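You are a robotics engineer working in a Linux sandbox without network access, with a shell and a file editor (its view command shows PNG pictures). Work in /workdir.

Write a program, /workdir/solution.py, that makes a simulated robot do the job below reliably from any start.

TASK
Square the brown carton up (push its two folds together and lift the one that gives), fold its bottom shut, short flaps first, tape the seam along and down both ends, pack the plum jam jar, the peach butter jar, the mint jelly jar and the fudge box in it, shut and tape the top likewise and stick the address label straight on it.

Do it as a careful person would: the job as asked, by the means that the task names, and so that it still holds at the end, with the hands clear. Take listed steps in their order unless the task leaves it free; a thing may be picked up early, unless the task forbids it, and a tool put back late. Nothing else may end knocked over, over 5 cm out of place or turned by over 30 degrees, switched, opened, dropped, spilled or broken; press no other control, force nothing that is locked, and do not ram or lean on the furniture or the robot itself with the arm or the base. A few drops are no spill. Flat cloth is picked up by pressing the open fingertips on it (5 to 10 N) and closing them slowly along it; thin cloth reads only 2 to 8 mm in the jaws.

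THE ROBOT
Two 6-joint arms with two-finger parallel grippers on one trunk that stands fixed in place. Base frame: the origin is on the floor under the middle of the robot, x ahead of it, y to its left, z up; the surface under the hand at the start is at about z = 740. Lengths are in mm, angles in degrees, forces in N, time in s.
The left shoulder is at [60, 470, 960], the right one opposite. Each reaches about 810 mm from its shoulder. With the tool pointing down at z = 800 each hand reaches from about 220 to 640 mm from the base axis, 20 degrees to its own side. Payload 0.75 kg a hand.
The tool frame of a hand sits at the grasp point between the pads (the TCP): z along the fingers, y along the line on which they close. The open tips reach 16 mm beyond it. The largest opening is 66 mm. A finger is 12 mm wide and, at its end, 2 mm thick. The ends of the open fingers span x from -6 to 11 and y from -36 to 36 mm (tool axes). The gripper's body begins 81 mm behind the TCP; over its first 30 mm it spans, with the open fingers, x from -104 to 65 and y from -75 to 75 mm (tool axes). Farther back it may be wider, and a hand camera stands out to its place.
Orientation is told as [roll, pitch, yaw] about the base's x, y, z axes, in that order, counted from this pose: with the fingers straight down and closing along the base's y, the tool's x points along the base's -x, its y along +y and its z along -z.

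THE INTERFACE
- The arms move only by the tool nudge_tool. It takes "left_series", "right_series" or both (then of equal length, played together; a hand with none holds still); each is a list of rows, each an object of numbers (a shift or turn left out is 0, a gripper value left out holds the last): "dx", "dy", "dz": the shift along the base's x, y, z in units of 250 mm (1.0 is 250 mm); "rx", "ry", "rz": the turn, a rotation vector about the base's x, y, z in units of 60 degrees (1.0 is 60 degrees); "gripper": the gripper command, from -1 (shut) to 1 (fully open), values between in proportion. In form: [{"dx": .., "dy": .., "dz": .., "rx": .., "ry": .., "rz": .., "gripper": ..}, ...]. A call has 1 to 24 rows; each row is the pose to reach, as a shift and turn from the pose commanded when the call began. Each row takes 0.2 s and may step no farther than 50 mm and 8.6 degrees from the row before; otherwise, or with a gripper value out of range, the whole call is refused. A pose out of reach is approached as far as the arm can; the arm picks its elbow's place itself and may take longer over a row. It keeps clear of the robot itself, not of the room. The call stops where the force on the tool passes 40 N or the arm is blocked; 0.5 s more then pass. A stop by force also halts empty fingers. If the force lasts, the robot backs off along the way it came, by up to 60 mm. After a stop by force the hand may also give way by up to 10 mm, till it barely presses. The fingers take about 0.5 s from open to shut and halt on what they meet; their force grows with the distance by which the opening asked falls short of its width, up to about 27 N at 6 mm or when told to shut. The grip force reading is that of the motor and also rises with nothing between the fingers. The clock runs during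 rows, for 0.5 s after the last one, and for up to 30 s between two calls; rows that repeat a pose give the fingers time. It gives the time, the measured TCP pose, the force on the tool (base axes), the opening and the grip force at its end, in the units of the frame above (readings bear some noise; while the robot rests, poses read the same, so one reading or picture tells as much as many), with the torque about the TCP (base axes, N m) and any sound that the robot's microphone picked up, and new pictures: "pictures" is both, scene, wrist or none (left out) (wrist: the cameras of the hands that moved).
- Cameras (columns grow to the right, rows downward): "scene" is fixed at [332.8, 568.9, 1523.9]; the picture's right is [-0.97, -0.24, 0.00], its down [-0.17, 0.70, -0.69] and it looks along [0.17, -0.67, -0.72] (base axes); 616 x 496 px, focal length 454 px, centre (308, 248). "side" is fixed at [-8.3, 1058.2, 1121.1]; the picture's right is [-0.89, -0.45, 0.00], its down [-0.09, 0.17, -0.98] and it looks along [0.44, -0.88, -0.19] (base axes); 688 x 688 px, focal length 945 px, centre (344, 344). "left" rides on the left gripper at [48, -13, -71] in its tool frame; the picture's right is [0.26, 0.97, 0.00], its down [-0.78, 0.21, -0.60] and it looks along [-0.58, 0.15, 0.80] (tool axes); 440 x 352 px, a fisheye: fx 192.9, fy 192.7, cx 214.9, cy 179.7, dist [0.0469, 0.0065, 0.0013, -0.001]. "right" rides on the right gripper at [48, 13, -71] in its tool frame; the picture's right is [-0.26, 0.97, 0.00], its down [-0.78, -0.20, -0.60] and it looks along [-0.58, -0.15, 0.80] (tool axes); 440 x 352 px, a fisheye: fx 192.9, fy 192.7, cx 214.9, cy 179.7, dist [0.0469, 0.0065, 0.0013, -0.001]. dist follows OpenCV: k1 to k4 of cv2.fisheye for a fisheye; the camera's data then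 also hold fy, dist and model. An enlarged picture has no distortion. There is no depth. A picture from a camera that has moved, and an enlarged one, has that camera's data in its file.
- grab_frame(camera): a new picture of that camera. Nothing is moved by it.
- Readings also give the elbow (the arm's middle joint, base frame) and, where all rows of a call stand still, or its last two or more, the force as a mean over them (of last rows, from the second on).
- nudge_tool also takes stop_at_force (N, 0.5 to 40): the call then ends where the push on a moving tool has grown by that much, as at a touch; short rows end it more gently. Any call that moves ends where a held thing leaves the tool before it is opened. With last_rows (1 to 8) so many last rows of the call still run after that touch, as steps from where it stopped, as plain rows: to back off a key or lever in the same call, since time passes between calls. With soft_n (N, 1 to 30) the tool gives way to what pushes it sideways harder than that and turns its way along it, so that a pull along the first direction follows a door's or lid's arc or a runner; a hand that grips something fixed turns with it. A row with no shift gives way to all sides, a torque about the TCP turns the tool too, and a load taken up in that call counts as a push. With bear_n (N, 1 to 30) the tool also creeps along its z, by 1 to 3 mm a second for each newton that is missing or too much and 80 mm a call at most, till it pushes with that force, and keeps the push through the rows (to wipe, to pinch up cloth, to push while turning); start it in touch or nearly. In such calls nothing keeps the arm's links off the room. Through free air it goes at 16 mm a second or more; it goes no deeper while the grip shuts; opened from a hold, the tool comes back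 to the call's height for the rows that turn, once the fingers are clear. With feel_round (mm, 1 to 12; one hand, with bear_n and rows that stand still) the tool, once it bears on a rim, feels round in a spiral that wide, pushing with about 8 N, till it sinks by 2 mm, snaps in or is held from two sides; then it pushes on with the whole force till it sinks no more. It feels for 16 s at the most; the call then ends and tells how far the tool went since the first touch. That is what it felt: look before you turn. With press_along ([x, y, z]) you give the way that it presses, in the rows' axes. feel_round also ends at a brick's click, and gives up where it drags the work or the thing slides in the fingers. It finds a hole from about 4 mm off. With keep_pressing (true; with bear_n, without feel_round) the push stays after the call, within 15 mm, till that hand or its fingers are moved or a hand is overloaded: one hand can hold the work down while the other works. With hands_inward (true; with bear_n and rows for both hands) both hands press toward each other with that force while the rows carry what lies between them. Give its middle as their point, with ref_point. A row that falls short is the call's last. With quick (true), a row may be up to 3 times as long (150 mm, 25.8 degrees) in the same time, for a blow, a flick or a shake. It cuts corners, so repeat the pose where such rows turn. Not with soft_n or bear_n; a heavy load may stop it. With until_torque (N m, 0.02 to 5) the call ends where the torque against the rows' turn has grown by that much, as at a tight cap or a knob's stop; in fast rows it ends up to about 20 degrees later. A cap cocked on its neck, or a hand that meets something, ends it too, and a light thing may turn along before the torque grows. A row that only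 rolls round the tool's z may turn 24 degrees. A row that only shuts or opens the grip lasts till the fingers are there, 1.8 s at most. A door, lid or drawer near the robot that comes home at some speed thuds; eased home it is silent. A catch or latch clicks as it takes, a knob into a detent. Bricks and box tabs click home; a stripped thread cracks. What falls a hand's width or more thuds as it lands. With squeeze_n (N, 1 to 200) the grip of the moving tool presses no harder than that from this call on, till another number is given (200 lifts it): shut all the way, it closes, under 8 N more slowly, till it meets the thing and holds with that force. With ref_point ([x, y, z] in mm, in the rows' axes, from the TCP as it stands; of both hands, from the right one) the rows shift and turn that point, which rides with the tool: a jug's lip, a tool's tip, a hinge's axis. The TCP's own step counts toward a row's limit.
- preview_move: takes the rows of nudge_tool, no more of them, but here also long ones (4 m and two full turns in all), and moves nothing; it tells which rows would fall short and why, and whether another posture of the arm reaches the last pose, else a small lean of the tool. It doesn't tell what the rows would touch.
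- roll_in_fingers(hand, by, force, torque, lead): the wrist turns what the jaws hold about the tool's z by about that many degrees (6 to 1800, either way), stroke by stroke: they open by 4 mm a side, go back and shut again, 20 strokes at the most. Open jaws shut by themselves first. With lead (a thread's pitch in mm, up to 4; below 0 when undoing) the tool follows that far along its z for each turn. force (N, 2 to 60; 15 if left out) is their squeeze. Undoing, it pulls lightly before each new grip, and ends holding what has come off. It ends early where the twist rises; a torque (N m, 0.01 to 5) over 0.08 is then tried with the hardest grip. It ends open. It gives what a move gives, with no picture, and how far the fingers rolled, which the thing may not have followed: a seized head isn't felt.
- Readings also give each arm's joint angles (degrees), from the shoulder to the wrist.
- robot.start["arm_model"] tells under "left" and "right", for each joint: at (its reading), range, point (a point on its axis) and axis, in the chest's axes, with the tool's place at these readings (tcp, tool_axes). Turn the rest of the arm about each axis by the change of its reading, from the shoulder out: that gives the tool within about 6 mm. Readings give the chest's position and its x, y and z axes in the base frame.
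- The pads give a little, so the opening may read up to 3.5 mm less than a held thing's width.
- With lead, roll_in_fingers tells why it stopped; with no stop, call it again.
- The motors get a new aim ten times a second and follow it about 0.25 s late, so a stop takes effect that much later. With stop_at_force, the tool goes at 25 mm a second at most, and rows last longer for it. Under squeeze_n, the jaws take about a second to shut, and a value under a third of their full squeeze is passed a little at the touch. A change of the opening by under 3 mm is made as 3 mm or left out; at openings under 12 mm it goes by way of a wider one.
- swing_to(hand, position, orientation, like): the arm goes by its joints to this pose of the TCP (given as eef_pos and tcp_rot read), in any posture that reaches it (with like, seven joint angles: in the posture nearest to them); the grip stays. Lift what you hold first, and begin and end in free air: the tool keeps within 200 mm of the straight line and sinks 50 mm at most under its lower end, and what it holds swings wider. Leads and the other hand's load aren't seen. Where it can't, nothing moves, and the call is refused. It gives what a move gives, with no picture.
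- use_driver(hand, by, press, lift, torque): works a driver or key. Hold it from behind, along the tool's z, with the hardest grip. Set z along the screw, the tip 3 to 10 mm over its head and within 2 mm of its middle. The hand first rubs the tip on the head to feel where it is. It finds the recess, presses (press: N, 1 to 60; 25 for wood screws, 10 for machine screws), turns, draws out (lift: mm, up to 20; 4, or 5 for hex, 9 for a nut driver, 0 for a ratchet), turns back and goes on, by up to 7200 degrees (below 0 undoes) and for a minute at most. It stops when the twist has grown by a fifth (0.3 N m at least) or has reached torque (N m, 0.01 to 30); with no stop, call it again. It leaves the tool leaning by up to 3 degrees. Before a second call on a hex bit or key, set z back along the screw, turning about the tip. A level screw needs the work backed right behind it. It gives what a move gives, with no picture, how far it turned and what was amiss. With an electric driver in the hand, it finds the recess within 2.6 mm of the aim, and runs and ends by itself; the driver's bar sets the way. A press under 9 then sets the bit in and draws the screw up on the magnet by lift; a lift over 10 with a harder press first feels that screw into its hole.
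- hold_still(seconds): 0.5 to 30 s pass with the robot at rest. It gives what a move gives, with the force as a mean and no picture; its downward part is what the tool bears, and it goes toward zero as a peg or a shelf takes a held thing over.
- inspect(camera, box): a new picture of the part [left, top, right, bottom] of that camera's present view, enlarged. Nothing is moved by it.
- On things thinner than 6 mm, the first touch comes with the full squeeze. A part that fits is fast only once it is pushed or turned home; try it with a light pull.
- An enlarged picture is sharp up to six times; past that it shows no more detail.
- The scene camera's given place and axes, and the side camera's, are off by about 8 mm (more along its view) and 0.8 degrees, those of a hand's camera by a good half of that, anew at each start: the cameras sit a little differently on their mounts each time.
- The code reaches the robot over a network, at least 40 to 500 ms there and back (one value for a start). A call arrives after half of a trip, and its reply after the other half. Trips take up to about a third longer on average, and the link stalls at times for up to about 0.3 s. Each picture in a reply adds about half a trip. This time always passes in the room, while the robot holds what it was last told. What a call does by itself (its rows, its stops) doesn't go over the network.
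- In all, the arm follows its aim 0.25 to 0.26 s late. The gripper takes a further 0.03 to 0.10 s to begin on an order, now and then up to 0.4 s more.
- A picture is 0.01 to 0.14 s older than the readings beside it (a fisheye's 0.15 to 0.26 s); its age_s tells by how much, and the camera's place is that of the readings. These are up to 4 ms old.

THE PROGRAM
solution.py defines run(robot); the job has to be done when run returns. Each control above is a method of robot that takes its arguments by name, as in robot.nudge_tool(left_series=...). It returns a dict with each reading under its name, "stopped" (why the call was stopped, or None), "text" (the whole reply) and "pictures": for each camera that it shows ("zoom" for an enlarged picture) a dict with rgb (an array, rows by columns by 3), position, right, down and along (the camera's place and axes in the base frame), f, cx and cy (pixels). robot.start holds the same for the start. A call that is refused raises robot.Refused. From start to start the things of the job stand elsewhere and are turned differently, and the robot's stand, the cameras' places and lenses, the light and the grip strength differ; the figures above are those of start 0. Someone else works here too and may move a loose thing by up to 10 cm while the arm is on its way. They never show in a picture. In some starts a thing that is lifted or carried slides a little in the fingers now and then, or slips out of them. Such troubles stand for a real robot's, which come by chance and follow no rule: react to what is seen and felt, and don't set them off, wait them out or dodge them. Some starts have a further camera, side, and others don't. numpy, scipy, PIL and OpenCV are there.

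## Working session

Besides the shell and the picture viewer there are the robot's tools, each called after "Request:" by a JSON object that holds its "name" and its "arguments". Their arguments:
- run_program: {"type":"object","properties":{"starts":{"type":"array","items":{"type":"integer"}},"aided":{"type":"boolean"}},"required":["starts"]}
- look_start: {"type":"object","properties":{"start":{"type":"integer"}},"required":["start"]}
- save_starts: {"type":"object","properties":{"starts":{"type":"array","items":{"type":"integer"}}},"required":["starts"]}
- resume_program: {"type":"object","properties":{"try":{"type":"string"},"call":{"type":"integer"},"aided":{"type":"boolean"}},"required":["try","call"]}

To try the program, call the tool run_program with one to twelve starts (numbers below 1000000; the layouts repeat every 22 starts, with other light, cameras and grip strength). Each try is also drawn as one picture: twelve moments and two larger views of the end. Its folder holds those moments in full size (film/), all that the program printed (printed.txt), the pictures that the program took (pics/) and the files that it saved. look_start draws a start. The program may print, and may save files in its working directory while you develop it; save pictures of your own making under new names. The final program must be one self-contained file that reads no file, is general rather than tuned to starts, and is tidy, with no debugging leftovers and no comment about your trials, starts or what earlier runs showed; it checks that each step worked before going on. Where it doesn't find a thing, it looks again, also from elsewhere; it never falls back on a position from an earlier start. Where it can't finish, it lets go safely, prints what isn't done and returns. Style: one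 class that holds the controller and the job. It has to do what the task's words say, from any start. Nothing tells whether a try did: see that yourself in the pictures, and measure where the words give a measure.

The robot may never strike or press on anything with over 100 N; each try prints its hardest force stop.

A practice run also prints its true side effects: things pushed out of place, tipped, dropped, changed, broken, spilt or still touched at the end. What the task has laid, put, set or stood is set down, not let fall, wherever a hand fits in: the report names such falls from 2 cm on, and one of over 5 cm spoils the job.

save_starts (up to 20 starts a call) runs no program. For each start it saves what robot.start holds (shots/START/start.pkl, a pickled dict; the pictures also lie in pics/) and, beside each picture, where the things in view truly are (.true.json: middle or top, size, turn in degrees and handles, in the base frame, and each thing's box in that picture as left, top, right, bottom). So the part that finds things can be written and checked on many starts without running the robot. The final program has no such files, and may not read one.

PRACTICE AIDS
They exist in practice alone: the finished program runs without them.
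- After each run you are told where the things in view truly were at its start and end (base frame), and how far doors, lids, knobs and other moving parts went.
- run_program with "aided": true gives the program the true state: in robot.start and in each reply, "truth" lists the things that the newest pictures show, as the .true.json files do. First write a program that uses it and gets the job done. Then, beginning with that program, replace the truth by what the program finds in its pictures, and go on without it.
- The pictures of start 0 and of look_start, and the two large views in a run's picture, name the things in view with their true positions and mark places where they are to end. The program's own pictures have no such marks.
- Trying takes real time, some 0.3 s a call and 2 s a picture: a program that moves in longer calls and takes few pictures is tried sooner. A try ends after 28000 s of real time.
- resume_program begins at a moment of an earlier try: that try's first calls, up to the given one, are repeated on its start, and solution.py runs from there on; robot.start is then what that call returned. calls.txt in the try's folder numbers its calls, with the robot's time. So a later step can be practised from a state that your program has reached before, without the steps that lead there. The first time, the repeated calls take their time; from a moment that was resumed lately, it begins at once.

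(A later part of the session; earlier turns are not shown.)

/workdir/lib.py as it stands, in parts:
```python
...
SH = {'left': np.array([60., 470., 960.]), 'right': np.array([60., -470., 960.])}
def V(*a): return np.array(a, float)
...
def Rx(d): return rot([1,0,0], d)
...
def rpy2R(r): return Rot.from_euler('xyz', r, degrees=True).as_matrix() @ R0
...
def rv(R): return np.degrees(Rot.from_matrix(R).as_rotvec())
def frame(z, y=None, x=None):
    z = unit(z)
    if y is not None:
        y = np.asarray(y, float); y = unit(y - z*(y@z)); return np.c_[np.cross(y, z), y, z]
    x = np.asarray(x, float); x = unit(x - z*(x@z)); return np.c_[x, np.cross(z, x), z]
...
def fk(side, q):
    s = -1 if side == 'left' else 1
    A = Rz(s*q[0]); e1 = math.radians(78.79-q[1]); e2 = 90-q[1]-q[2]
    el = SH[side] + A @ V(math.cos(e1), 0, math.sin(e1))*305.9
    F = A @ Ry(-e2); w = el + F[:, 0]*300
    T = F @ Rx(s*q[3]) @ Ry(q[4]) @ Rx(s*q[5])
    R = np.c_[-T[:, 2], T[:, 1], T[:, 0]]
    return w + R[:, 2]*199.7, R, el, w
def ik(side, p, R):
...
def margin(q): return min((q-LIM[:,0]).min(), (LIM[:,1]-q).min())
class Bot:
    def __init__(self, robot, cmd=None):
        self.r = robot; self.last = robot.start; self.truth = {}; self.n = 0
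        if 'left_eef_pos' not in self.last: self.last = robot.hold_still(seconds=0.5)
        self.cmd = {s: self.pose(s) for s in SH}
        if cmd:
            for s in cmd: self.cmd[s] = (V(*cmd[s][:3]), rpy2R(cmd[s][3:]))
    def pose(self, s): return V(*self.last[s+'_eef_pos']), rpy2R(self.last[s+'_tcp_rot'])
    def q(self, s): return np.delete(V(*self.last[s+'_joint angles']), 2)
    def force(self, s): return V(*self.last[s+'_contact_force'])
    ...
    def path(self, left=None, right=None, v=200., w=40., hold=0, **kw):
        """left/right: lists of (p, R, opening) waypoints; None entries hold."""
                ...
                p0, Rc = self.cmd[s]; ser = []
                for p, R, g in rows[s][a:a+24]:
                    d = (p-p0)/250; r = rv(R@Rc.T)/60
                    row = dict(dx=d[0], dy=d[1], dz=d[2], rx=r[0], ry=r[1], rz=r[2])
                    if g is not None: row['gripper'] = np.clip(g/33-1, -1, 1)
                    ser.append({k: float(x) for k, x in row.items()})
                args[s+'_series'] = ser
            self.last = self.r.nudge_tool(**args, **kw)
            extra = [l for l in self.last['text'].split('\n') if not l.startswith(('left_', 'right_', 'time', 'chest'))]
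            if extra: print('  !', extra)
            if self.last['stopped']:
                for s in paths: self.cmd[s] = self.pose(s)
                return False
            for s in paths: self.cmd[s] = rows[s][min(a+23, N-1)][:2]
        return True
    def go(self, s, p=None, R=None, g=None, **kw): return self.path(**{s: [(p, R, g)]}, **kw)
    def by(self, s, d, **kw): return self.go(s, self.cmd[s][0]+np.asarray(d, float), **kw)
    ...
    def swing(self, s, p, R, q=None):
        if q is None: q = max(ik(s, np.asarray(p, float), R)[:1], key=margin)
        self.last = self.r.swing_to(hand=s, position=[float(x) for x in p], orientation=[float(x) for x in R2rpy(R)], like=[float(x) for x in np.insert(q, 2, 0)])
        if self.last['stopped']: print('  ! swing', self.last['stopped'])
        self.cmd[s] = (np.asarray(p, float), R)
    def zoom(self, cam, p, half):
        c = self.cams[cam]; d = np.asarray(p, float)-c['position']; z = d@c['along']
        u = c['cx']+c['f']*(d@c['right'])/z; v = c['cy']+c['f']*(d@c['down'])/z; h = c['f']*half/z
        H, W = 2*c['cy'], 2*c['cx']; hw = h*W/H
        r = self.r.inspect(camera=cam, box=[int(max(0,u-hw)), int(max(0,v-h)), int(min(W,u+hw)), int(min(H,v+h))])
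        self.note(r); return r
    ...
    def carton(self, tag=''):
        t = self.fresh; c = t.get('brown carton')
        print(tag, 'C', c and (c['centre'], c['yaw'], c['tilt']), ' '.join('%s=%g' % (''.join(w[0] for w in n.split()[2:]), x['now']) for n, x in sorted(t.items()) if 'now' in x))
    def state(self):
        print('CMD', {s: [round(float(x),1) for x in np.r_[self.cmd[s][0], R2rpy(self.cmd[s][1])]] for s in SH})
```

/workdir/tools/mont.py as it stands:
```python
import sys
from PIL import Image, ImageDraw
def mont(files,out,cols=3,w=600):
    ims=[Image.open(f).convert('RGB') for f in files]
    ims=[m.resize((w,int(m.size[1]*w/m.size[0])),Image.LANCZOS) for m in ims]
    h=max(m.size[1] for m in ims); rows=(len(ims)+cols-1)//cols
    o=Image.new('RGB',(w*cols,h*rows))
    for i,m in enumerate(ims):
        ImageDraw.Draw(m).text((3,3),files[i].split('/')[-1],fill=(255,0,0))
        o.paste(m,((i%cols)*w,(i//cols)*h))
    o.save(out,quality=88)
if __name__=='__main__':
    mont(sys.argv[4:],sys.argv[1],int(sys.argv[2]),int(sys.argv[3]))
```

```bash
cd /workdir; grep -v "joints allow" runs/004_start2/printed.txt | head -44; sed -i "s/not l.startswith(('left_', 'right_', 'time', 'chest'))/not l.startswith(('left_', 'right_', 'time', 'chest')) and 'joints allow' not in l/" lib.py; python3 tools/mont.py view/a.jpg 4 480 $(ls runs/004_start2/pics/*.png | grep -v /000_)
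```

```text
a l p [329.2 299.1 948.4] e [-0.8 -0.9 -1.6] er [-0.1  1.9  0.2] F [ 3.8 -3.1  0.2] o 66.1 0.1
time: 2.4
left_eef_pos: [329.2, 299.1, 948.4]
left_tcp_rot: [-1.8, 0.6, -67.8]
left_contact_force: [3.8, -3.1, 0.2]
left_wrist_torque: [0.04, 0.09, 0.02]
left_opening: 66.1
left_gripper_force: 0.1
left_joint angles: [31.7, -2.4, 0.0, 114.8, 1.1, 69.1, -36.5]
left_elbow: [100.2, 445.1, 1262.1]
right_eef_pos: [276.3, -625.7, 1046.5]
right_tcp_rot: [1.0, 1.2, -0.1]
right_contact_force: [0.2, 0.2, -0.6]
right_wrist_torque: [-0.04, -0.04, -0.01]
right_opening: 66.1
right_gripper_force: 0.0
right_joint angles: [-35.8, -16.4, 0.0, 110.0, 0.1, 88.0, -35.7]
right_elbow: [37.1, -454.0, 1264.9]
chest position: [0.2, -0.0, 960.0]
chest axes: [[1.0, 0.0, 0.0], [0.0, 1.0, 0.0], [0.0, 0.0, 1.0]]
b l p [329.6 300.4 948.1] e [-0.4  0.4 -1.9] er [ 0.3  0.4 -0.5] F [ 2.5 -1.8 -1.4] o 66.1 0.1
c l p [327.1 301.3 948.5] e [-2.9  1.3 -1.5] er [-0.3  1.7  0.2] F [-0.5  0.5 -1.5] o 0.0 21.0
d l p [394.8 224.9 853.1] e [-5.2  4.9  3.1] er [ 0.   0.1 -0.1] F [-3.5  3.3  0.3] o 0.0 21.3
800 l p [399.6 221.  807.5] e [-0.4  1.   7.5] er [-0.5 -0.6 -0. ] F [ 0.7 -0.8  2.3] o 0.0 21.9
780 l p [399.5 221.  787.4] e [-0.5  1.   7.4] er [-0.5 -0.6 -0. ] F [ 1.2 -0.7  1.1] o 0.0 21.8
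770 l p [399.9 220.4 776.9] e [-0.1  0.4  6.9] er [-0.5 -0.6 -0.1] F [ 0.5 -1.6  2.2] o 0.0 21.2
765 l p [399.5 220.8 771.6] e [-0.5  0.8  6.6] er [-0.5 -0.6 -0.1] F [ 1.7 -1.2  1.4] o 0.0 21.3
760 l p [399.3 220.9 766.7] e [-0.7  0.9  6.7] er [-0.5 -0.5 -0.1] F [ 0.5 -1.3  2.7] o 0.0 21.6
755 l p [399.2 220.8 762. ] e [-0.8  0.8  7. ] er [-0.4 -0.5 -0.1] F [ 0.7 -0.4  1.6] o 0.0 21.4
750 l p [398.8 220.8 756.5] e [-1.2  0.8  6.5] er [-0.4 -0.5 -0.1] F [0.6 0.3 3. ] o 0.0 21.1
745 l p [399.  220.8 756.3] e [-1.   0.8 11.3] er [-0.5 -0.6 -0. ] F [-3.2  5.1 15. ] o 0.0 21.7
740 l p [399.1 220.8 756.1] e [-0.9  0.8 16.1] er [-0.5 -0.6 -0. ] F [-7.3  6.9 25.5] o 0.0 21.3
735 l p [399.6 220.9 756. ] e [-0.4  0.9 21. ] er [-0.6 -0.6 -0. ] F [-11.8  10.2  36.6] o 0.0 21.3
730 l p [401.5 221.4 756.7] e [ 1.5  1.4 26.7] er [-0.8 -1.   0.1] F [-0.2  0.7  1.5] o 0.0 0.0
740 l p [399.1 223.1 756.7] e [-0.9  3.1 16.7] er [-0.3 -0.3  0.1] F [ 0.   1.  -0.3] o 0.0 0.0
750 l p [396.2 224.5 759.8] e [-3.8  4.5  9.8] er [ 0.3  0.5 -0. ] F [ 1.3 -1.7 -3. ] o 0.0 0.0
760 l p [395.9 225.  769.3] e [-4.1  5.   9.3] er [ 0.3  0.6 -0. ] F [ 0.   0.1 -2.5] o 0.0 0.0
770 l p [395.5 225.1 779.4] e [-4.5  5.1  9.4] er [ 0.4  0.6 -0. ] F [ 0.4  0.  -3.3] o 0.0 0.1
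780 l p [394.7 225.5 788.8] e [-5.3  5.5  8.8] er [ 0.5  0.7 -0. ] F [-1.4  0.7 -2.5] o 0.0 0.1
(10, 0, 0) l p [406.2 221.9 797.3] e [-3.8  1.9 17.3] er [-0.3 -0.2 -0.1] F [-3.3  1.5 -0.8] o 0.0 0.0
(10, 0, 0) l p [418.1 219.9 804.3] e [-1.9 -0.1 24.3] er [-0.7 -0.9 -0.1] F [-3.7  2.7  0.7] o 0.0 0.1
(10, 0, 0) l p [428.2 220.5 803.6] e [-1.8  0.5 23.6] er [-0.8 -0.9 -0.1] F [-4.2  2.7  0. ] o 0.0 0.1
(-10, 0, 0) l p [422.4 221.3 798.7] e [ 2.4  1.3 18.7] er [-0.4 -0.4 -0.1] F [ 2.2 -1.1 -0.8] o 0.0 0.0
(-10, 0, 0) l p [409.5 222.1 791.7] e [-0.5  2.1 11.7] er [ 0.2  0.5 -0. ] F [ 4.4 -2.8 -1.4] o 0.0 0.0
```

View /workdir/view/a.jpg

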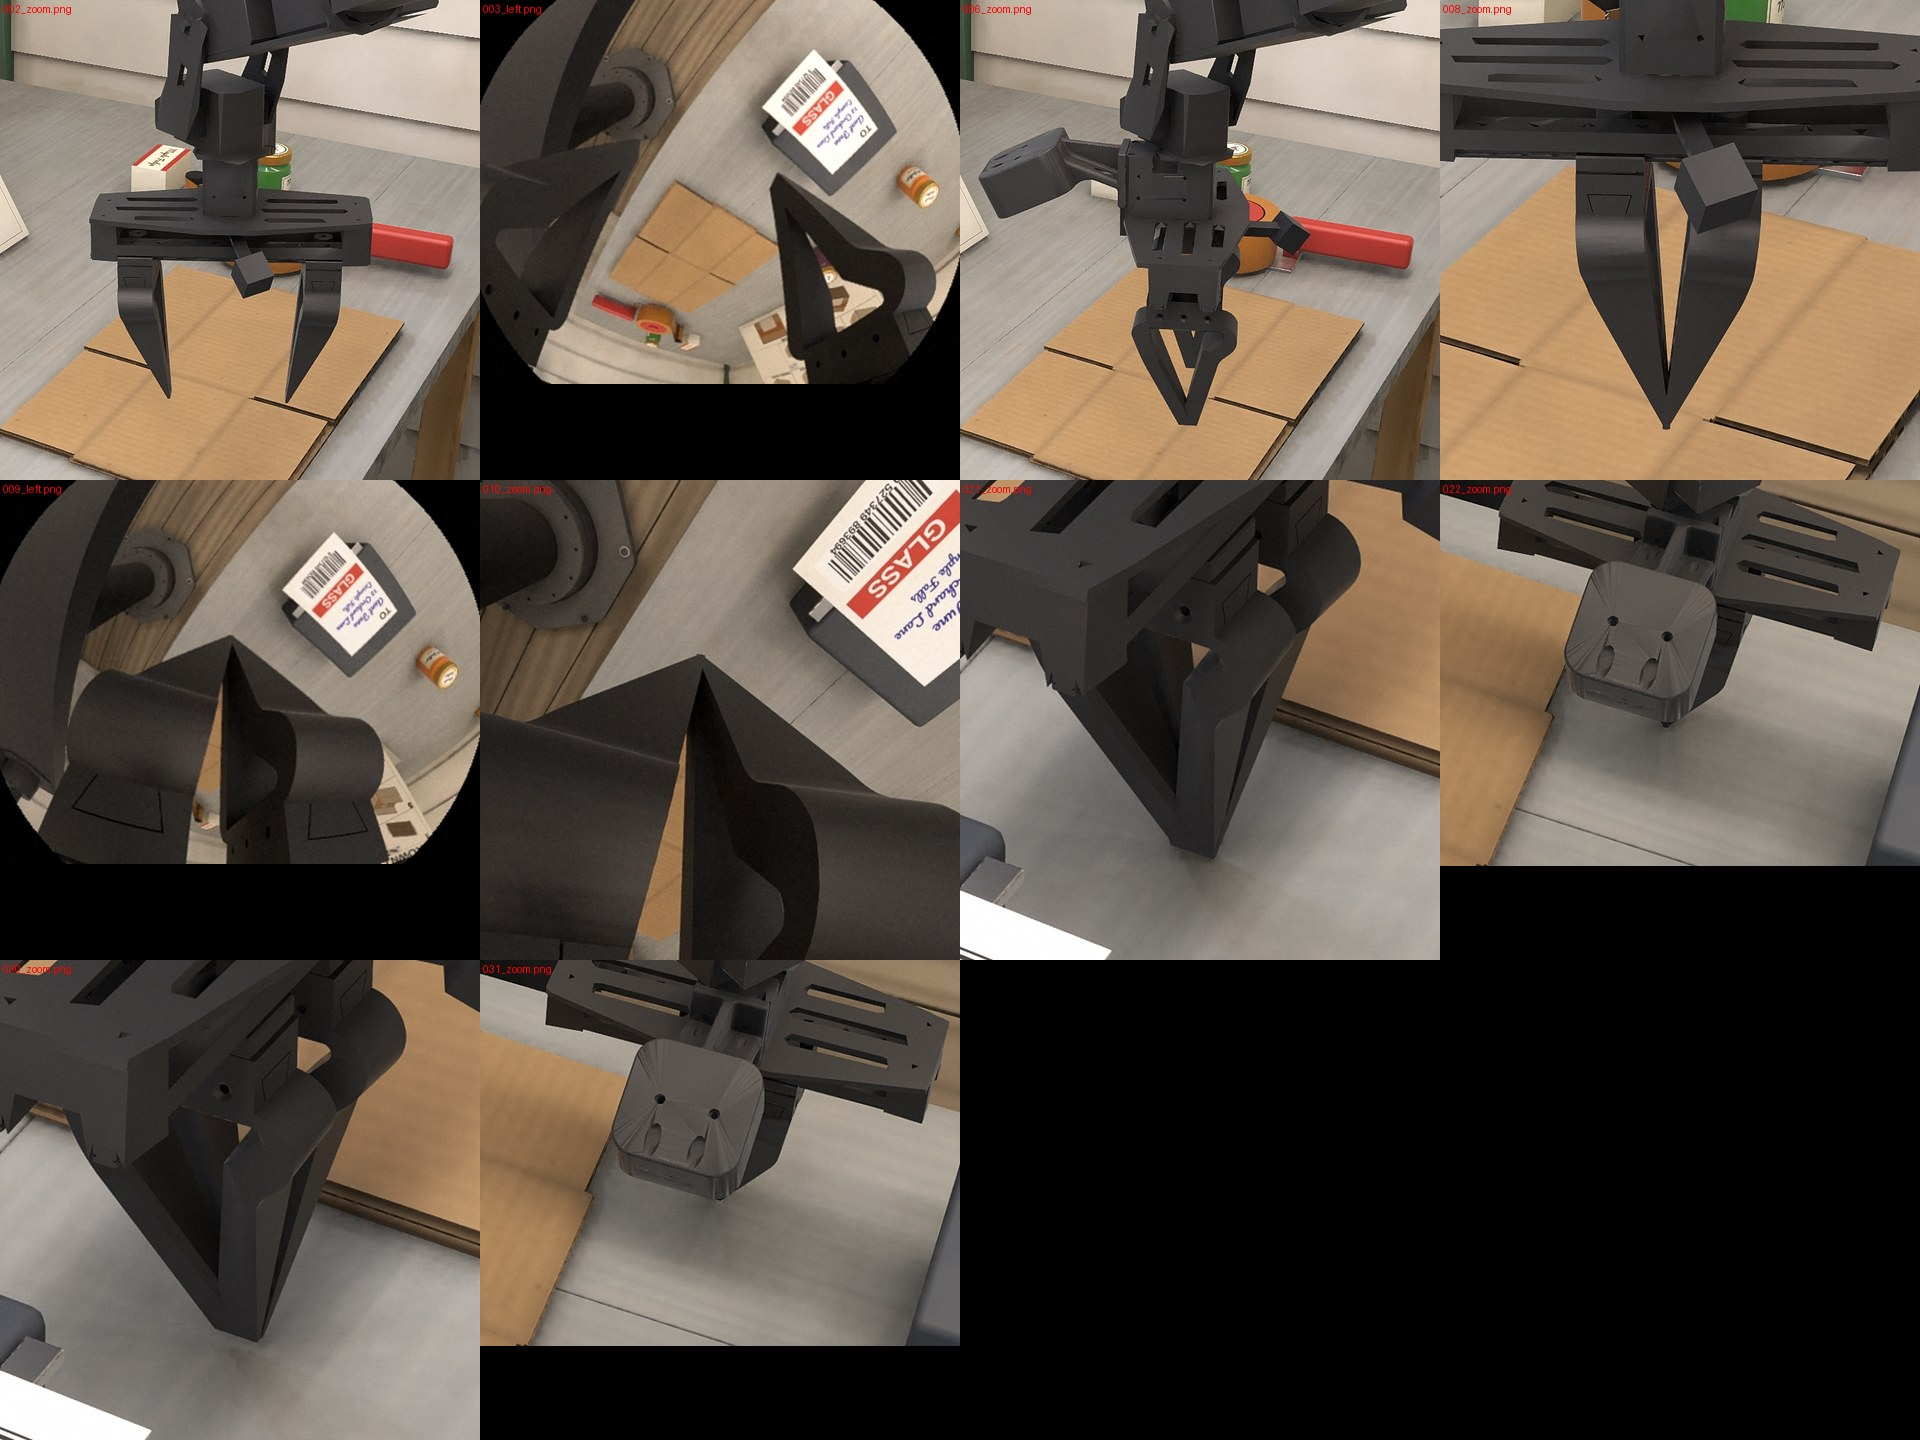

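```bash
cd /workdir
cat > exp/e2.py <<'E'
def run(robot):
    b=Bot(robot); out=[]
    q0=V(30,20,80,20,70,10)
    for s in SH: b.swing(s,*fk(s,q0)[:2],q=q0)
    q=q0.copy()
    def mv(**kw):
        b.path(**{s:[fk(s,q)[:2]] for s in SH},**kw)
        out.append(np.r_[q,ik('left',*b.pose('left'))[0],ik('right',*b.pose('right'))[0],b.force('left'),b.force('right'),b.last['time']])
    mv()
    for j in range(6):
        for d in [3]+[-.4]*8+[-3,0,0]+[.4]*8:
            q[j]+=d; mv()
    rng=np.random.default_rng(0)
    for i in range(25):
        q[:]=q0+rng.uniform(-1,1,6)*V(20,12,15,30,20,40); mv(); mv()
    np.save('id.npy',np.array(out))
E
./mk exp/e2.py 2
```

```text
(no output)
```

Request:
{"name": "run_program", "arguments": {"starts": [2]}}

```text
start 2: the program ran to its end; ended at 169 s after 173 calls; force stops 0; side effects: none; picture: runs/005_start2/film.png
truly, at the start (base frame, mm): brown carton middle [465.0, 82.0, 742.0], turned -90.0 degrees; plum jam jar middle [665.0, 209.0, 773.0], turned -21.0 degrees; brown carton inside top [423.0, 82.0, 816.0], turned -90.0 degrees; peach butter jar middle [664.0, 446.0, 773.0], turned -117.0 degrees; mint jelly jar middle [583.0, -393.0, 773.0], turned -55.0 degrees; fudge box middle [712.0, -365.0, 760.0], turned 94.0 degrees; address label middle [415.0, 380.0, 815.0], turned -90.0 degrees; brown carton left bottom flap middle [384.0, 110.0, 748.0], turned to 0.0 degrees (shut 90.0, open 0.0); label feeder middle [441.0, 380.0, 777.0], turned -90.0 degrees; brown carton left wall middle [465.0, 110.0, 748.0], turned to 2.0 degrees (shut 90.0, open 0.0); brown carton front bottom flap middle [380.0, 82.0, 742.0], turned to 0.0 degrees (shut 90.0, open 0.0); brown carton left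 top flap middle [546.0, 110.0, 748.0], turned to 0.0 degrees (shut 90.0, open 0.0); brown carton front top flap middle [550.0, 82.0, 742.0], turned to 0.0 degrees (shut 90.0, open 0.0); brown carton back bottom flap middle [380.0, -62.0, 751.0], turned to 0.0 degrees (shut 90.0, open 0.0); brown carton back wall middle [465.0, -62.0, 751.0], turned to 178.0 degrees (shut 90.0, open 0.0); brown carton right bottom flap middle [384.0, -90.0, 744.0], turned to -0.0 degrees (shut 90.0, open 0.0)
truly, at the end (base frame, mm): brown carton middle [465.0, 82.0, 742.0], turned -90.0 degrees; plum jam jar middle [665.0, 209.0, 773.0], turned -21.0 degrees; brown carton inside top [423.0, 82.0, 816.0], turned -90.0 degrees; peach butter jar middle [664.0, 446.0, 773.0], turned -117.0 degrees; mint jelly jar middle [583.0, -393.0, 773.0], turned -55.0 degrees; fudge box middle [712.0, -365.0, 760.0], turned 94.0 degrees; address label middle [415.0, 380.0, 815.0], turned -90.0 degrees; brown carton left top flap middle [546.0, 110.0, 748.0], turned to 0.0 degrees (shut 90.0, open 0.0); brown carton left wall middle [465.0, 110.0, 748.0], turned to 2.0 degrees (shut 90.0, open 0.0); brown carton back wall middle [465.0, -62.0, 751.0], turned to 178.0 degrees (shut 90.0, open 0.0); brown carton back top flap middle [550.0, -62.0, 751.0], turned to 0.0 degrees (shut 90.0, open 0.0); brown carton right top flap middle [546.0, -90.0, 744.0], turned to -0.0 degrees (shut 90.0, open 0.0); brown carton front top flap middle [550.0, 82.0, 742.0], turned to 0.0 degrees (shut 90.0, open 0.0); red tape gun middle [489.0, -263.0, 769.0], turned 6.0 degrees; brown carton left bottom flap middle [384.0, 110.0, 748.0], turned to 0.0 degrees (shut 90.0, open 0.0); brown carton back bottom flap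 middle [380.0, -62.0, 751.0], turned to 0.0 degrees (shut 90.0, open 0.0)
truly, parts that move: brown carton left bottom flap turns from 90 (shut) to 0 (open) degrees: 0 at the start, 0 to 0 on the way, 0 at the end; brown carton left wall turns from 90 (shut) to 0 (open) degrees: 2 at the start, 2 to 2 on the way, 2 at the end; brown carton front bottom flap turns from 90 (shut) to 0 (open) degrees: 0 at the start, 0 to 0 on the way, 0 at the end; brown carton left top flap turns from 90 (shut) to 0 (open) degrees: 0 at the start, 0 to 0 on the way, 0 at the end; brown carton front top flap turns from 90 (shut) to 0 (open) degrees: 0 at the start, 0 to 0 on the way, 0 at the end; brown carton back bottom flap turns from 90 (shut) to 0 (open) degrees: 0 at the start, 0 to 0 on the way, 0 at the end; brown carton back wall turns from 90 (shut) to 0 (open) degrees: 178 at the start, 178 to 178 on the way, 178 at the end; brown carton right bottom flap turns from 90 (shut) to 0 (open) degrees: -0 at the start, -0 to -0 on the way, -0 at the end
```

```bash
cd /workdir; ls runs/005_start2; python3 - <<'E'
import numpy as np,glob
np.set_printoptions(precision=2,suppress=True,linewidth=200)
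d=np.load(glob.glob('runs/005_start2/**/id.npy',recursive=True)[0])
print(d[0,6:18]-np.r_[d[0,:6],d[0,:6]])
for j in range(6):
    s=d[1+20*j:21+20*j]
    print(j,'L',s[:,6+j]-s[:,j]); print(j,'R',s[:,12+j]-s[:,j])
s=d[120:]
for i in range(1,25,2):
    print(np.round(s[i,:6]-s[i-1,:6]).astype(int),s[i,6:12]-s[i,:6],s[i,12:18]-s[i,:6],np.abs(s[i+1,6:18]-s[i,6:18]).max().round(2))
E
```

```text
calls.txt
film
film.png
id.npy
pics
printed.txt
solution.py
[ 0.16  0.21  0.84 -0.44  0.08  0.42 -0.02  0.38  0.52 -0.46  0.52 -0.04]
0 L [-0.1   0.28  0.18  0.17  0.18  0.16  0.11  0.11  0.24  0.23  0.12  0.08 -0.14 -0.19 -0.21 -0.16 -0.25 -0.26 -0.19 -0.05]
0 R [-0.15  0.15  0.04  0.24  0.12  0.12  0.26  0.07  0.24  0.19  0.17  0.16 -0.15 -0.05 -0.17 -0.06 -0.03 -0.27 -0.09 -0.16]
1 L [0.05 0.44 0.93 1.29 1.67 2.08 2.46 2.55 2.45 2.51 2.5  2.52 2.07 1.64 1.24 0.82 0.43 0.07 0.07 0.09]
1 R [0.22 0.7  1.11 1.51 1.9  2.31 2.43 2.43 2.57 2.34 2.24 2.24 1.79 1.41 0.96 0.56 0.19 0.23 0.04 0.14]
2 L [ 0.09  0.66  1.06  1.17  0.88  0.67  1.    0.81  1.16  1.22  1.02  0.96  0.67  0.23  0.1   0.17  0.29  0.28 -0.11 -0.05]
2 R [-0.08  0.48  0.86  0.7   0.85  0.66  0.63  0.55  0.72  0.96  0.79  0.78  0.35  0.23 -0.02  0.07  0.3   0.2  -0.13  0.2 ]
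3 L [-0.59 -0.06  0.24 -0.21  0.21  0.11 -0.01 -0.03  0.27  0.13  0.02  0.03 -0.37 -0.51 -0.29 -0.04 -0.33 -0.24 -0.4  -0.03]
3 R [-0.6  -0.09  0.21 -0.02  0.28  0.05  0.35  0.12 -0.24  0.03 -0.08 -0.07 -0.37 -0.01 -0.19 -0.49 -0.27 -0.55 -0.2  -0.52]
4 L [-0.52  0.27  0.34  0.06  0.01  0.33  0.34  0.31  0.42  0.23  0.02  0.01 -0.26 -0.12 -0.55 -0.1  -0.53 -0.33 -0.02 -0.41]
4 R [-0.46  0.05  0.51  0.37  0.43  0.12  0.4   0.09  0.37  0.61  0.09  0.09 -0.27 -0.31 -0.1  -0.52 -0.6  -0.37 -0.25 -0.34]
5 L [-0.53 -0.13 -0.13  0.34  0.58  0.69  0.5   0.7   0.24  0.32  0.3   0.3  -0.1  -0.15 -0.16 -0.13 -0.38 -0.46 -0.3  -0.26]
5 R [-0.22  0.28  0.41  0.29  0.21  0.22  0.45  0.84  0.56  0.26  0.17  0.17 -0.06 -0.46 -0.16 -0.48 -0.14 -0.45 -0.45 -0.27]
[  5  -6 -14 -29  13  33] [-0.18  2.04  1.24  0.62 -0.42 -0.34] [-0.28  2.1   1.12  0.64 -0.65 -0.37] 0.26
[ -1  11  15  55   0 -73] [-0.16  0.02  1.02 -0.71 -0.3   0.48] [-0.21  0.31  0.86 -0.38 -0.33  0.16] 0.55
[ 10 -17   6 -46   2  43] [-0.13  2.19 -0.18  0.33 -0.28 -0.35] [-0.18  2.13 -0.    0.47 -0.22 -0.41] 0.45
[-22   9 -21  -3  -8   8] [ 0.17  0.18  0.87  0.2   0.23 -0.24] [ 0.21  0.08  1.16  0.07  0.3  -0.16] 0.21
[13 -1 29 51  1  0] [-0.15  0.47 -0.26 -0.93  0.09  0.31] [-0.29  0.13 -0.01 -0.67  0.3   0.02] 0.37
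[  3   0 -26 -16  -6 -27] [-0.06  0.08  1.31 -0.11  0.    0.36] [ 0.    0.2   0.93 -0.27  0.47  0.35] 0.29
[ -8  12  24 -22   2   1] [ 0.24  0.23 -0.23  0.16  0.12 -0.3 ] [ 0.17 -0.01  0.02  0.06  0.11 -0.25] 0.21
[  4 -13 -16  32 -14  24] [-0.24  2.34  1.2  -0.31  0.4  -0.2 ] [-0.1   2.54  0.65 -0.41  0.47 -0.2 ] 0.23
[-20  12  12 -39  26 -45] [ 0.25  0.05 -0.05  0.29  0.18  0.48] [ 0.11  0.11  0.07  0.52 -0.02  0.09] 0.31
[ 10 -16 -10  33 -26  -1] [-0.14  2.08  1.24 -0.6   0.59  0.17] [-0.19  1.91  1.35 -0.54  0.37  0.26] 0.26
[  3   1 -11 -13   3  50] [-0.16  0.7   1.25  0.11 -0.23 -0.29] [-0.15  0.76  1.36  0.25 -0.43 -0.41] 0.21
[ -8  18   8 -28  13  20] [ 0.2   0.31  0.78  0.06 -0.08 -0.17] [ 0.13  0.35  0.66  0.   -0.34  0.1 ] 0.2
```

```bash
cd /workdir
python3 - <<'E'
s=open('lib.py').read()
a=s.index('class Bot'); b=s.index('    def go(self')
new='''LO = V(-.17,.15,.05,-.3,-.3,-.3); HI = V(.17,2.2,1.0,.25,.3,.3)
def mix(a, b, t):
    return a[0]+(b[0]-a[0])*t, Rot.from_rotvec(np.radians(rv(b[1]@a[1].T))*t).as_matrix()@a[1]
def gap(a, b): return np.linalg.norm(a[0]-b[0]), np.linalg.norm(rv(a[1]@b[1].T))
class Bot:
    def __init__(self, robot, st=None):
        self.r = robot; self.last = robot.start; self.truth = {}; self.fresh = {}
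        if 'left_eef_pos' not in self.last: self.last = robot.hold_still(seconds=0.5)
        self.cmd = {}; self.qd = {}; self.off = {}; self.raw = {}
        for s in SH:
            self.off[s] = (LO+HI)/2; self.sync(s)
            if st:
                self.qd[s] = V(*st[s][:6]); self.off[s] = V(*st[s][6:]); self.cmd[s] = fk(s, self.qd[s])[:2]; self.raw[s] = fk(s, self.qd[s]-self.off[s])[:2]
    def near(self, s, p, R, q):
        sol = ik(s, p, R)
        if not sol: raise RuntimeError('unreachable %s %s %s' % (s, p, R[:,2]))
        return min(sol, key=lambda x: np.abs(x-q).sum())
    def sync(self, s):
        self.cmd[s] = self.pose(s); self.qd[s] = self.near(s, *self.cmd[s], self.q(s)); self.raw[s] = fk(s, self.qd[s]-self.off[s])[:2]
    def pose(self, s): return V(*self.last[s+'_eef_pos']), rpy2R(self.last[s+'_tcp_rot'])
    def q(self, s): return np.delete(V(*self.last[s+'_joint angles']), 2)
    def force(self, s): return V(*self.last[s+'_contact_force'])
    def show(self, tag='', sides=('left','right')):
        o = [str(tag)]
        for s in sides:
            p, R = self.pose(s); cp, cR = self.cmd[s]
            o.append('%s %s e%s F%s o%.1f' % (s[0], np.round(p).astype(int), np.round(p-cp).astype(int), np.round(self.force(s)).astype(int), self.last[s+'_opening']))
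        print(' '.join(' '.join(o).split()))
    def path(self, left=None, right=None, v=150., w=30., hold=0, comp=True, **kw):
        paths = {s: x for s, x in (('left', left), ('right', right)) if x is not None}
        cur = {s: self.cmd[s] for s in paths}; st = {s: (self.qd[s], self.off[s], self.raw[s]) for s in paths}; rows = []
        for k in range(len(next(iter(paths.values())))):
            n = 1; tg = {}
            for s in paths:
                p, R, g = (list(paths[s][k])+[None, None])[:3]
                tg[s] = cur[s][0] if p is None else np.asarray(p, float), cur[s][1] if R is None else R, g
                d, a = gap(tg[s], cur[s]); n = max(n, math.ceil(d/(v*.2)-1e-6), math.ceil(a/(w*.2)-1e-6))
            for i in range(1, n+1):
                new = {}; m = 1
                for s in paths:
                    q = self.near(s, *mix(cur[s], tg[s], i/n), st[s][0]); dq = q-st[s][0]
                    if margin(q) < 0: print('  ! limit', s, q)
                    off = np.clip(st[s][1]-dq*15, LO, HI) if comp else st[s][1]
                    new[s] = q, off, fk(s, q-off)[:2]
                    d, a = gap(new[s][2], st[s][2]); m = max(m, math.ceil(d/49), math.ceil(a/8.4))
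                for j in range(1, m+1):
                    rows.append({s: (new[s][0], new[s][1], mix(st[s][2], new[s][2], j/m), tg[s][2]) for s in paths})
                st = new
            cur = {s: tg[s][:2] for s in paths}
        rows += [rows[-1]]*hold
        for a in range(0, len(rows), 24):
            args = {}
            for s in paths:
                p0, Rc = self.raw[s]; ser = []
                for r in rows[a:a+24]:
                    (p, R), g = r[s][2:]
                    d = (p-p0)/250; r = rv(R@Rc.T)/60
                    row = dict(dx=d[0], dy=d[1], dz=d[2], rx=r[0], ry=r[1], rz=r[2])
                    if g is not None: row['gripper'] = np.clip(g/33-1, -1, 1)
                    ser.append({k: float(x) for k, x in row.items()})
                args[s+'_series'] = ser
            self.last = self.r.nudge_tool(**args, **kw)
            extra = [l for l in self.last['text'].split('\\n') if not l.startswith(('left_', 'right_', 'time', 'chest')) and 'joints allow' not in l]
            if extra: print('  !', extra)
            for s in paths:
                self.qd[s], self.off[s], self.raw[s] = rows[a:a+24][-1][s][:3]; self.cmd[s] = fk(s, self.qd[s])[:2]
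            if self.last['stopped']:
                for s in paths: self.sync(s)
                return False
        return True
'''
s=s[:a]+new+s[b:]
s=s.replace("        self.cmd[s] = (np.asarray(p, float), R)\n","        self.raw[s] = (np.asarray(p, float), R); self.cmd[s] = self.pose(s); self.qd[s] = self.near(s, *self.cmd[s], self.q(s)); self.off[s] = self.qd[s]-self.near(s, *self.raw[s], self.q(s))\n")
a=s.index("    def state")
s=s[:a]+'''    def state(self, tag=''):
        with open('state.txt', 'a') as f: f.write(json.dumps([tag, self.last['time'], {s: [round(float(x),3) for x in np.r_[self.qd[s], self.off[s]]] for s in SH}])+'\\n')
def tip(p, R, t=16.): return np.asarray(p, float)-R[:,2]*t, R
'''
open('lib.py','w').write(s)
E
cat > mk <<'E'
#!/bin/bash
# usage: ./mk exp/file.py start [run tag]   (prints the call number to resume from)
cat lib.py > solution.py
python3 - "$2" "$3" "$4" >> solution.py <<'P'
import json,sys,glob
s=sys.argv[1]
print('Bot.cams={k:{a:(np.array(b) if isinstance(b,list) else b) for a,b in v.items()} for k,v in',{c:json.load(open(f'/workdir/shots/{s}/pics/000_{c}.json')) for c in('scene','side')},'.items()}')
st=None
if sys.argv[2]:
    d=glob.glob('/workdir/runs/%03d*'%int(sys.argv[2]))[0]
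    tag,t,st=[x for x in map(json.loads,open(d+'/state.txt')) if str(x[0])==sys.argv[3]][-1]
    n=[l.split()[0] for l in open(d+'/calls.txt') if l.split()[0].isdigit() and float(l.split()[1])<=t+.051][-1]
    print('resume',d,n,file=sys.stderr)
print('ST=',st)
P
cat $1 >> solution.py
python3 -c "import ast;ast.parse(open('/workdir/solution.py').read())"
E
cat > pv <<'E'
#!/bin/bash
# usage: ./pv run cols width [first last]: montage of the run's pictures to view/a.jpg
d=$(ls -d runs/$(printf %03d $1)*); f=$(ls $d/pics/*.png | grep -v /000_ | sed -n "${4:-1},${5:-99}p")
python3 tools/mont.py view/a.jpg $2 $3 $f
E
chmod +x pv
cat > exp/e3.py <<'E'
def run(robot):
    b=Bot(robot)
    X=465;YL=182;YR=-162
    RL=frame(V(0,-1,-1),x=V(0,1,-1)); RR=frame(V(0,1,-1.5),x=V(0,-1,-1))
    b.swing('left',V(X,YL+30,900),RL); b.swing('right',V(X,YR-30,930),RR)
    b.path(left=[tip((X,YL+12,760),RL)],right=[tip((X,YR-12,760),RR)]); b.show('pre')
    b.path(left=[tip((X,YL+12,743),RL)],right=[tip((X,YR-12,742),RR)],v=40); b.show('down')
    b.zoom('scene',V(X,YL,760),60);b.zoom('scene',V(X,YR,760),60); b.carton()
    b.state('down')
    b.path(left=[tip((X,YL+4,743),RL)],right=[tip((X,YR-2,742),RR)],v=20); b.show('touch')
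    for a in (5,10,20,35,50,70,90):
        r=145-3; p=V(X,YL-200-r*math.cos(math.radians(a)),742+(r-5)*math.sin(math.radians(a)))
        b.go('right',*tip(p,RR),v=50); b.show(a)
        b.zoom('scene',V(X,0,800),200); b.carton()
    b.state('sq')
    b.by('right',(0,-60,0),v=30); b.by('right',(0,-30,60)); b.show('off')
    b.zoom('scene',V(X,0,800),200); b.carton()
    robot.hold_still(seconds=10)
    b.zoom('scene',V(X,0,800),200); b.carton()
E
./mk exp/e3.py 2
```

```text
(no output)
```

Request:
{"name": "run_program", "arguments": {"starts": [2], "aided": true}}

```text
start 2: the program ran to its end; ended at 34 s after 26 calls; force stops 0; side effects: parcel left is still touched; picture: runs/006_start2/film.png
truly, at the start (base frame, mm): brown carton middle [465.0, 82.0, 742.0], turned -90.0 degrees; plum jam jar middle [665.0, 209.0, 773.0], turned -21.0 degrees; brown carton inside top [423.0, 82.0, 816.0], turned -90.0 degrees; peach butter jar middle [664.0, 446.0, 773.0], turned -117.0 degrees; mint jelly jar middle [583.0, -393.0, 773.0], turned -55.0 degrees; fudge box middle [712.0, -365.0, 760.0], turned 94.0 degrees; address label middle [415.0, 380.0, 815.0], turned -90.0 degrees; brown carton left bottom flap middle [384.0, 110.0, 748.0], turned to 0.0 degrees (shut 90.0, open 0.0); label feeder middle [441.0, 380.0, 777.0], turned -90.0 degrees; brown carton left wall middle [465.0, 110.0, 748.0], turned to 2.0 degrees (shut 90.0, open 0.0); brown carton front bottom flap middle [380.0, 82.0, 742.0], turned to 0.0 degrees (shut 90.0, open 0.0); brown carton left top flap middle [546.0, 110.0, 748.0], turned to 0.0 degrees (shut 90.0, open 0.0); brown carton front top flap middle [550.0, 82.0, 742.0], turned to 0.0 degrees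 (shut 90.0, open 0.0); brown carton back bottom flap middle [380.0, -62.0, 751.0], turned to 0.0 degrees (shut 90.0, open 0.0); brown carton back wall middle [465.0, -62.0, 751.0], turned to 178.0 degrees (shut 90.0, open 0.0); brown carton right bottom flap middle [384.0, -90.0, 744.0], turned to -0.0 degrees (shut 90.0, open 0.0)
truly, at the end (base frame, mm): brown carton middle [464.0, 82.0, 742.0], turned -92.0 degrees; plum jam jar middle [665.0, 209.0, 773.0], turned -21.0 degrees; brown carton inside top [422.0, 84.0, 816.0], turned -92.0 degrees; peach butter jar middle [664.0, 446.0, 773.0], turned -117.0 degrees; mint jelly jar middle [583.0, -393.0, 773.0], turned -55.0 degrees; fudge box middle [712.0, -365.0, 760.0], turned 94.0 degrees; address label middle [415.0, 380.0, 815.0], turned -90.0 degrees; brown carton left wall middle [465.0, 110.0, 748.0], turned to 2.0 degrees (shut 90.0, open 0.0); brown carton left top flap middle [547.0, 107.0, 748.0], turned to 0.0 degrees (shut 90.0, open 0.0); brown carton left bottom flap middle [384.0, 113.0, 748.0], turned to 0.0 degrees (shut 90.0, open 0.0); brown carton front top flap middle [549.0, 79.0, 742.0], turned to 0.0 degrees (shut 90.0, open 0.0); brown carton front bottom flap middle [379.0, 85.0, 742.0], turned to 0.0 degrees (shut 90.0, open 0.0); label feeder middle [441.0, 380.0, 777.0], turned -90.0 degrees; brown carton back wall middle [459.0, -62.0, 751.0], turned to 178.0 degrees (shut 90.0, open 0.0); brown carton right wall middle [458.0, -90.0, 744.0], turned to 2.0 degrees (shut 90.0, open 0.0); brown carton right top flap middle [539.0, -93.0, 744.0], turned to -0.0 degrees (shut 90.0, open 0.0)
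truly, parts that move: brown carton left bottom flap turns from 90 (shut) to 0 (open) degrees: 0 at the start, 0 to 0 on the way, 0 at the end; brown carton left wall turns from 90 (shut) to 0 (open) degrees: 2 at the start, 2 to 2 on the way, 2 at the end; brown carton front bottom flap turns from 90 (shut) to 0 (open) degrees: 0 at the start, 0 to 0 on the way, 0 at the end; brown carton left top flap turns from 90 (shut) to 0 (open) degrees: 0 at the start, 0 to 0 on the way, 0 at the end; brown carton front top flap turns from 90 (shut) to 0 (open) degrees: 0 at the start, 0 to 0 on the way, 0 at the end; brown carton back bottom flap turns from 90 (shut) to 0 (open) degrees: 0 at the start, 0 to 0 on the way, 0 at the end; brown carton back wall turns from 90 (shut) to 0 (open) degrees: 178 at the start, 178 to 178 on the way, 178 at the end; brown carton right bottom flap turns from 90 (shut) to 0 (open) degrees: -0 at the start, -0 to -0 on the way, -0 at the end
pre l [466 206 771] e[1 0 0] F[-4 1 2] o66.1 r [ 468 -178 780] e[3 5 6] F[-4 0 6] o65.8
down l [466 205 756] e[2 0 2] F[-5 3 4] o65.8 r [ 470 -173 769] e[ 5 10 14] F[-4 2 12] o65.8
 C ([465.0, 83.0, 742.0], -90.0, 0) bbf=0 btf=0 bw=178 lbf=0 ltf=0 lw=2 rbf=-0 rtf=-0
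touch l [470 202 756] e[5 4 2] F[-6 7 7] o65.5 r [ 473 -171 767] e[ 8 2 12] F[-7 -6 14] o65.5
5 l [470 201 756] e[5 3 2] F[-3 4 5] o66.1 r [ 471 -169 770] e[ 6 -1 2] F[ 2 -1 0] o66.1
 C ([466.0, 86.0, 742.0], -91.0, 0) btf=0 bw=178 ftf=0 lbf=0 ltf=0 lw=2 rbf=-0 rtf=-0
10 l [469 198 756] e[4 1 2] F[-4 3 4] o66.1 r [ 468 -166 780] e[3 1 1] F[ 2 1 -3] o66.1
 C ([464.0, 84.0, 742.0], -92.0, 0) bbf=0 btf=0 bw=178 lbf=0 ltf=0 lw=2 rbf=-0 rtf=-0
20 l [469 198 756] e[4 1 2] F[-3 2 4] o66.1 r [ 466 -160 801] e[ 1 0 -1] F[ 0 -1 -4] o66.1
 C ([464.0, 84.0, 742.0], -92.0, 0) bbf=0 btf=0 bw=178 lbf=0 ltf=0 lw=2 rbf=-0 rtf=-0
35 l [470 198 756] e[5 0 2] F[-3 2 4] o65.8 r [ 465 -143 833] e[ 0 0 -1] F[ 1 0 -3] o66.1
 C ([464.0, 83.0, 742.0], -92.0, 0) btf=0 bw=178 fbf=0 ftf=0 lbf=0 ltf=0 lw=2 rbf=-0 rtf=-0
50 l [470 197 756] e[5 0 2] F[-4 3 4] o65.8 r [ 466 -118 859] e[ 1 0 -1] F[ 0 0 -3] o66.1
 C ([464.0, 83.0, 742.0], -92.0, 0) btf=0 bw=178 fbf=0 ftf=0 lbf=0 ltf=0 lw=2 rbf=-0 rtf=-0
70 l [470 197 756] e[5 0 2] F[-2 3 4] o65.8 r [465 -76 883] e[ 0 -1 -1] F[-5 -3 0] o66.1
 C ([464.0, 83.0, 742.0], -92.0, 0) bbf=0 btf=0 bw=178 fbf=0 ftf=0 lbf=0 ltf=0 lw=2 rtf=-0
90 l [470 197 756] e[5 0 2] F[-2 3 5] o65.8 r [465 -27 890] e[ 0 0 -2] F[-6 -5 0] o66.1
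 C ([464.0, 83.0, 742.0], -92.0, 0) bbf=0 btf=0 bw=178 fbf=0 ftf=0 lbf=0 ltf=0 lw=2 rtf=-0
off l [470 197 756] e[5 0 2] F[-2 2 5] o65.8 r [ 466 -117 951] e[ 2 0 -2] F[ 0 0 -1] o66.1
 C ([464.0, 83.0, 742.0], -92.0, 0) btf=0 bw=178 fbf=0 ftf=0 lbf=0 ltf=0 lw=2 rtf=-0
 C ([464.0, 82.0, 742.0], -92.0, 0) btf=0 bw=178 fbf=0 ftf=0 lbf=0 ltf=0 lw=2 rtf=-0
```

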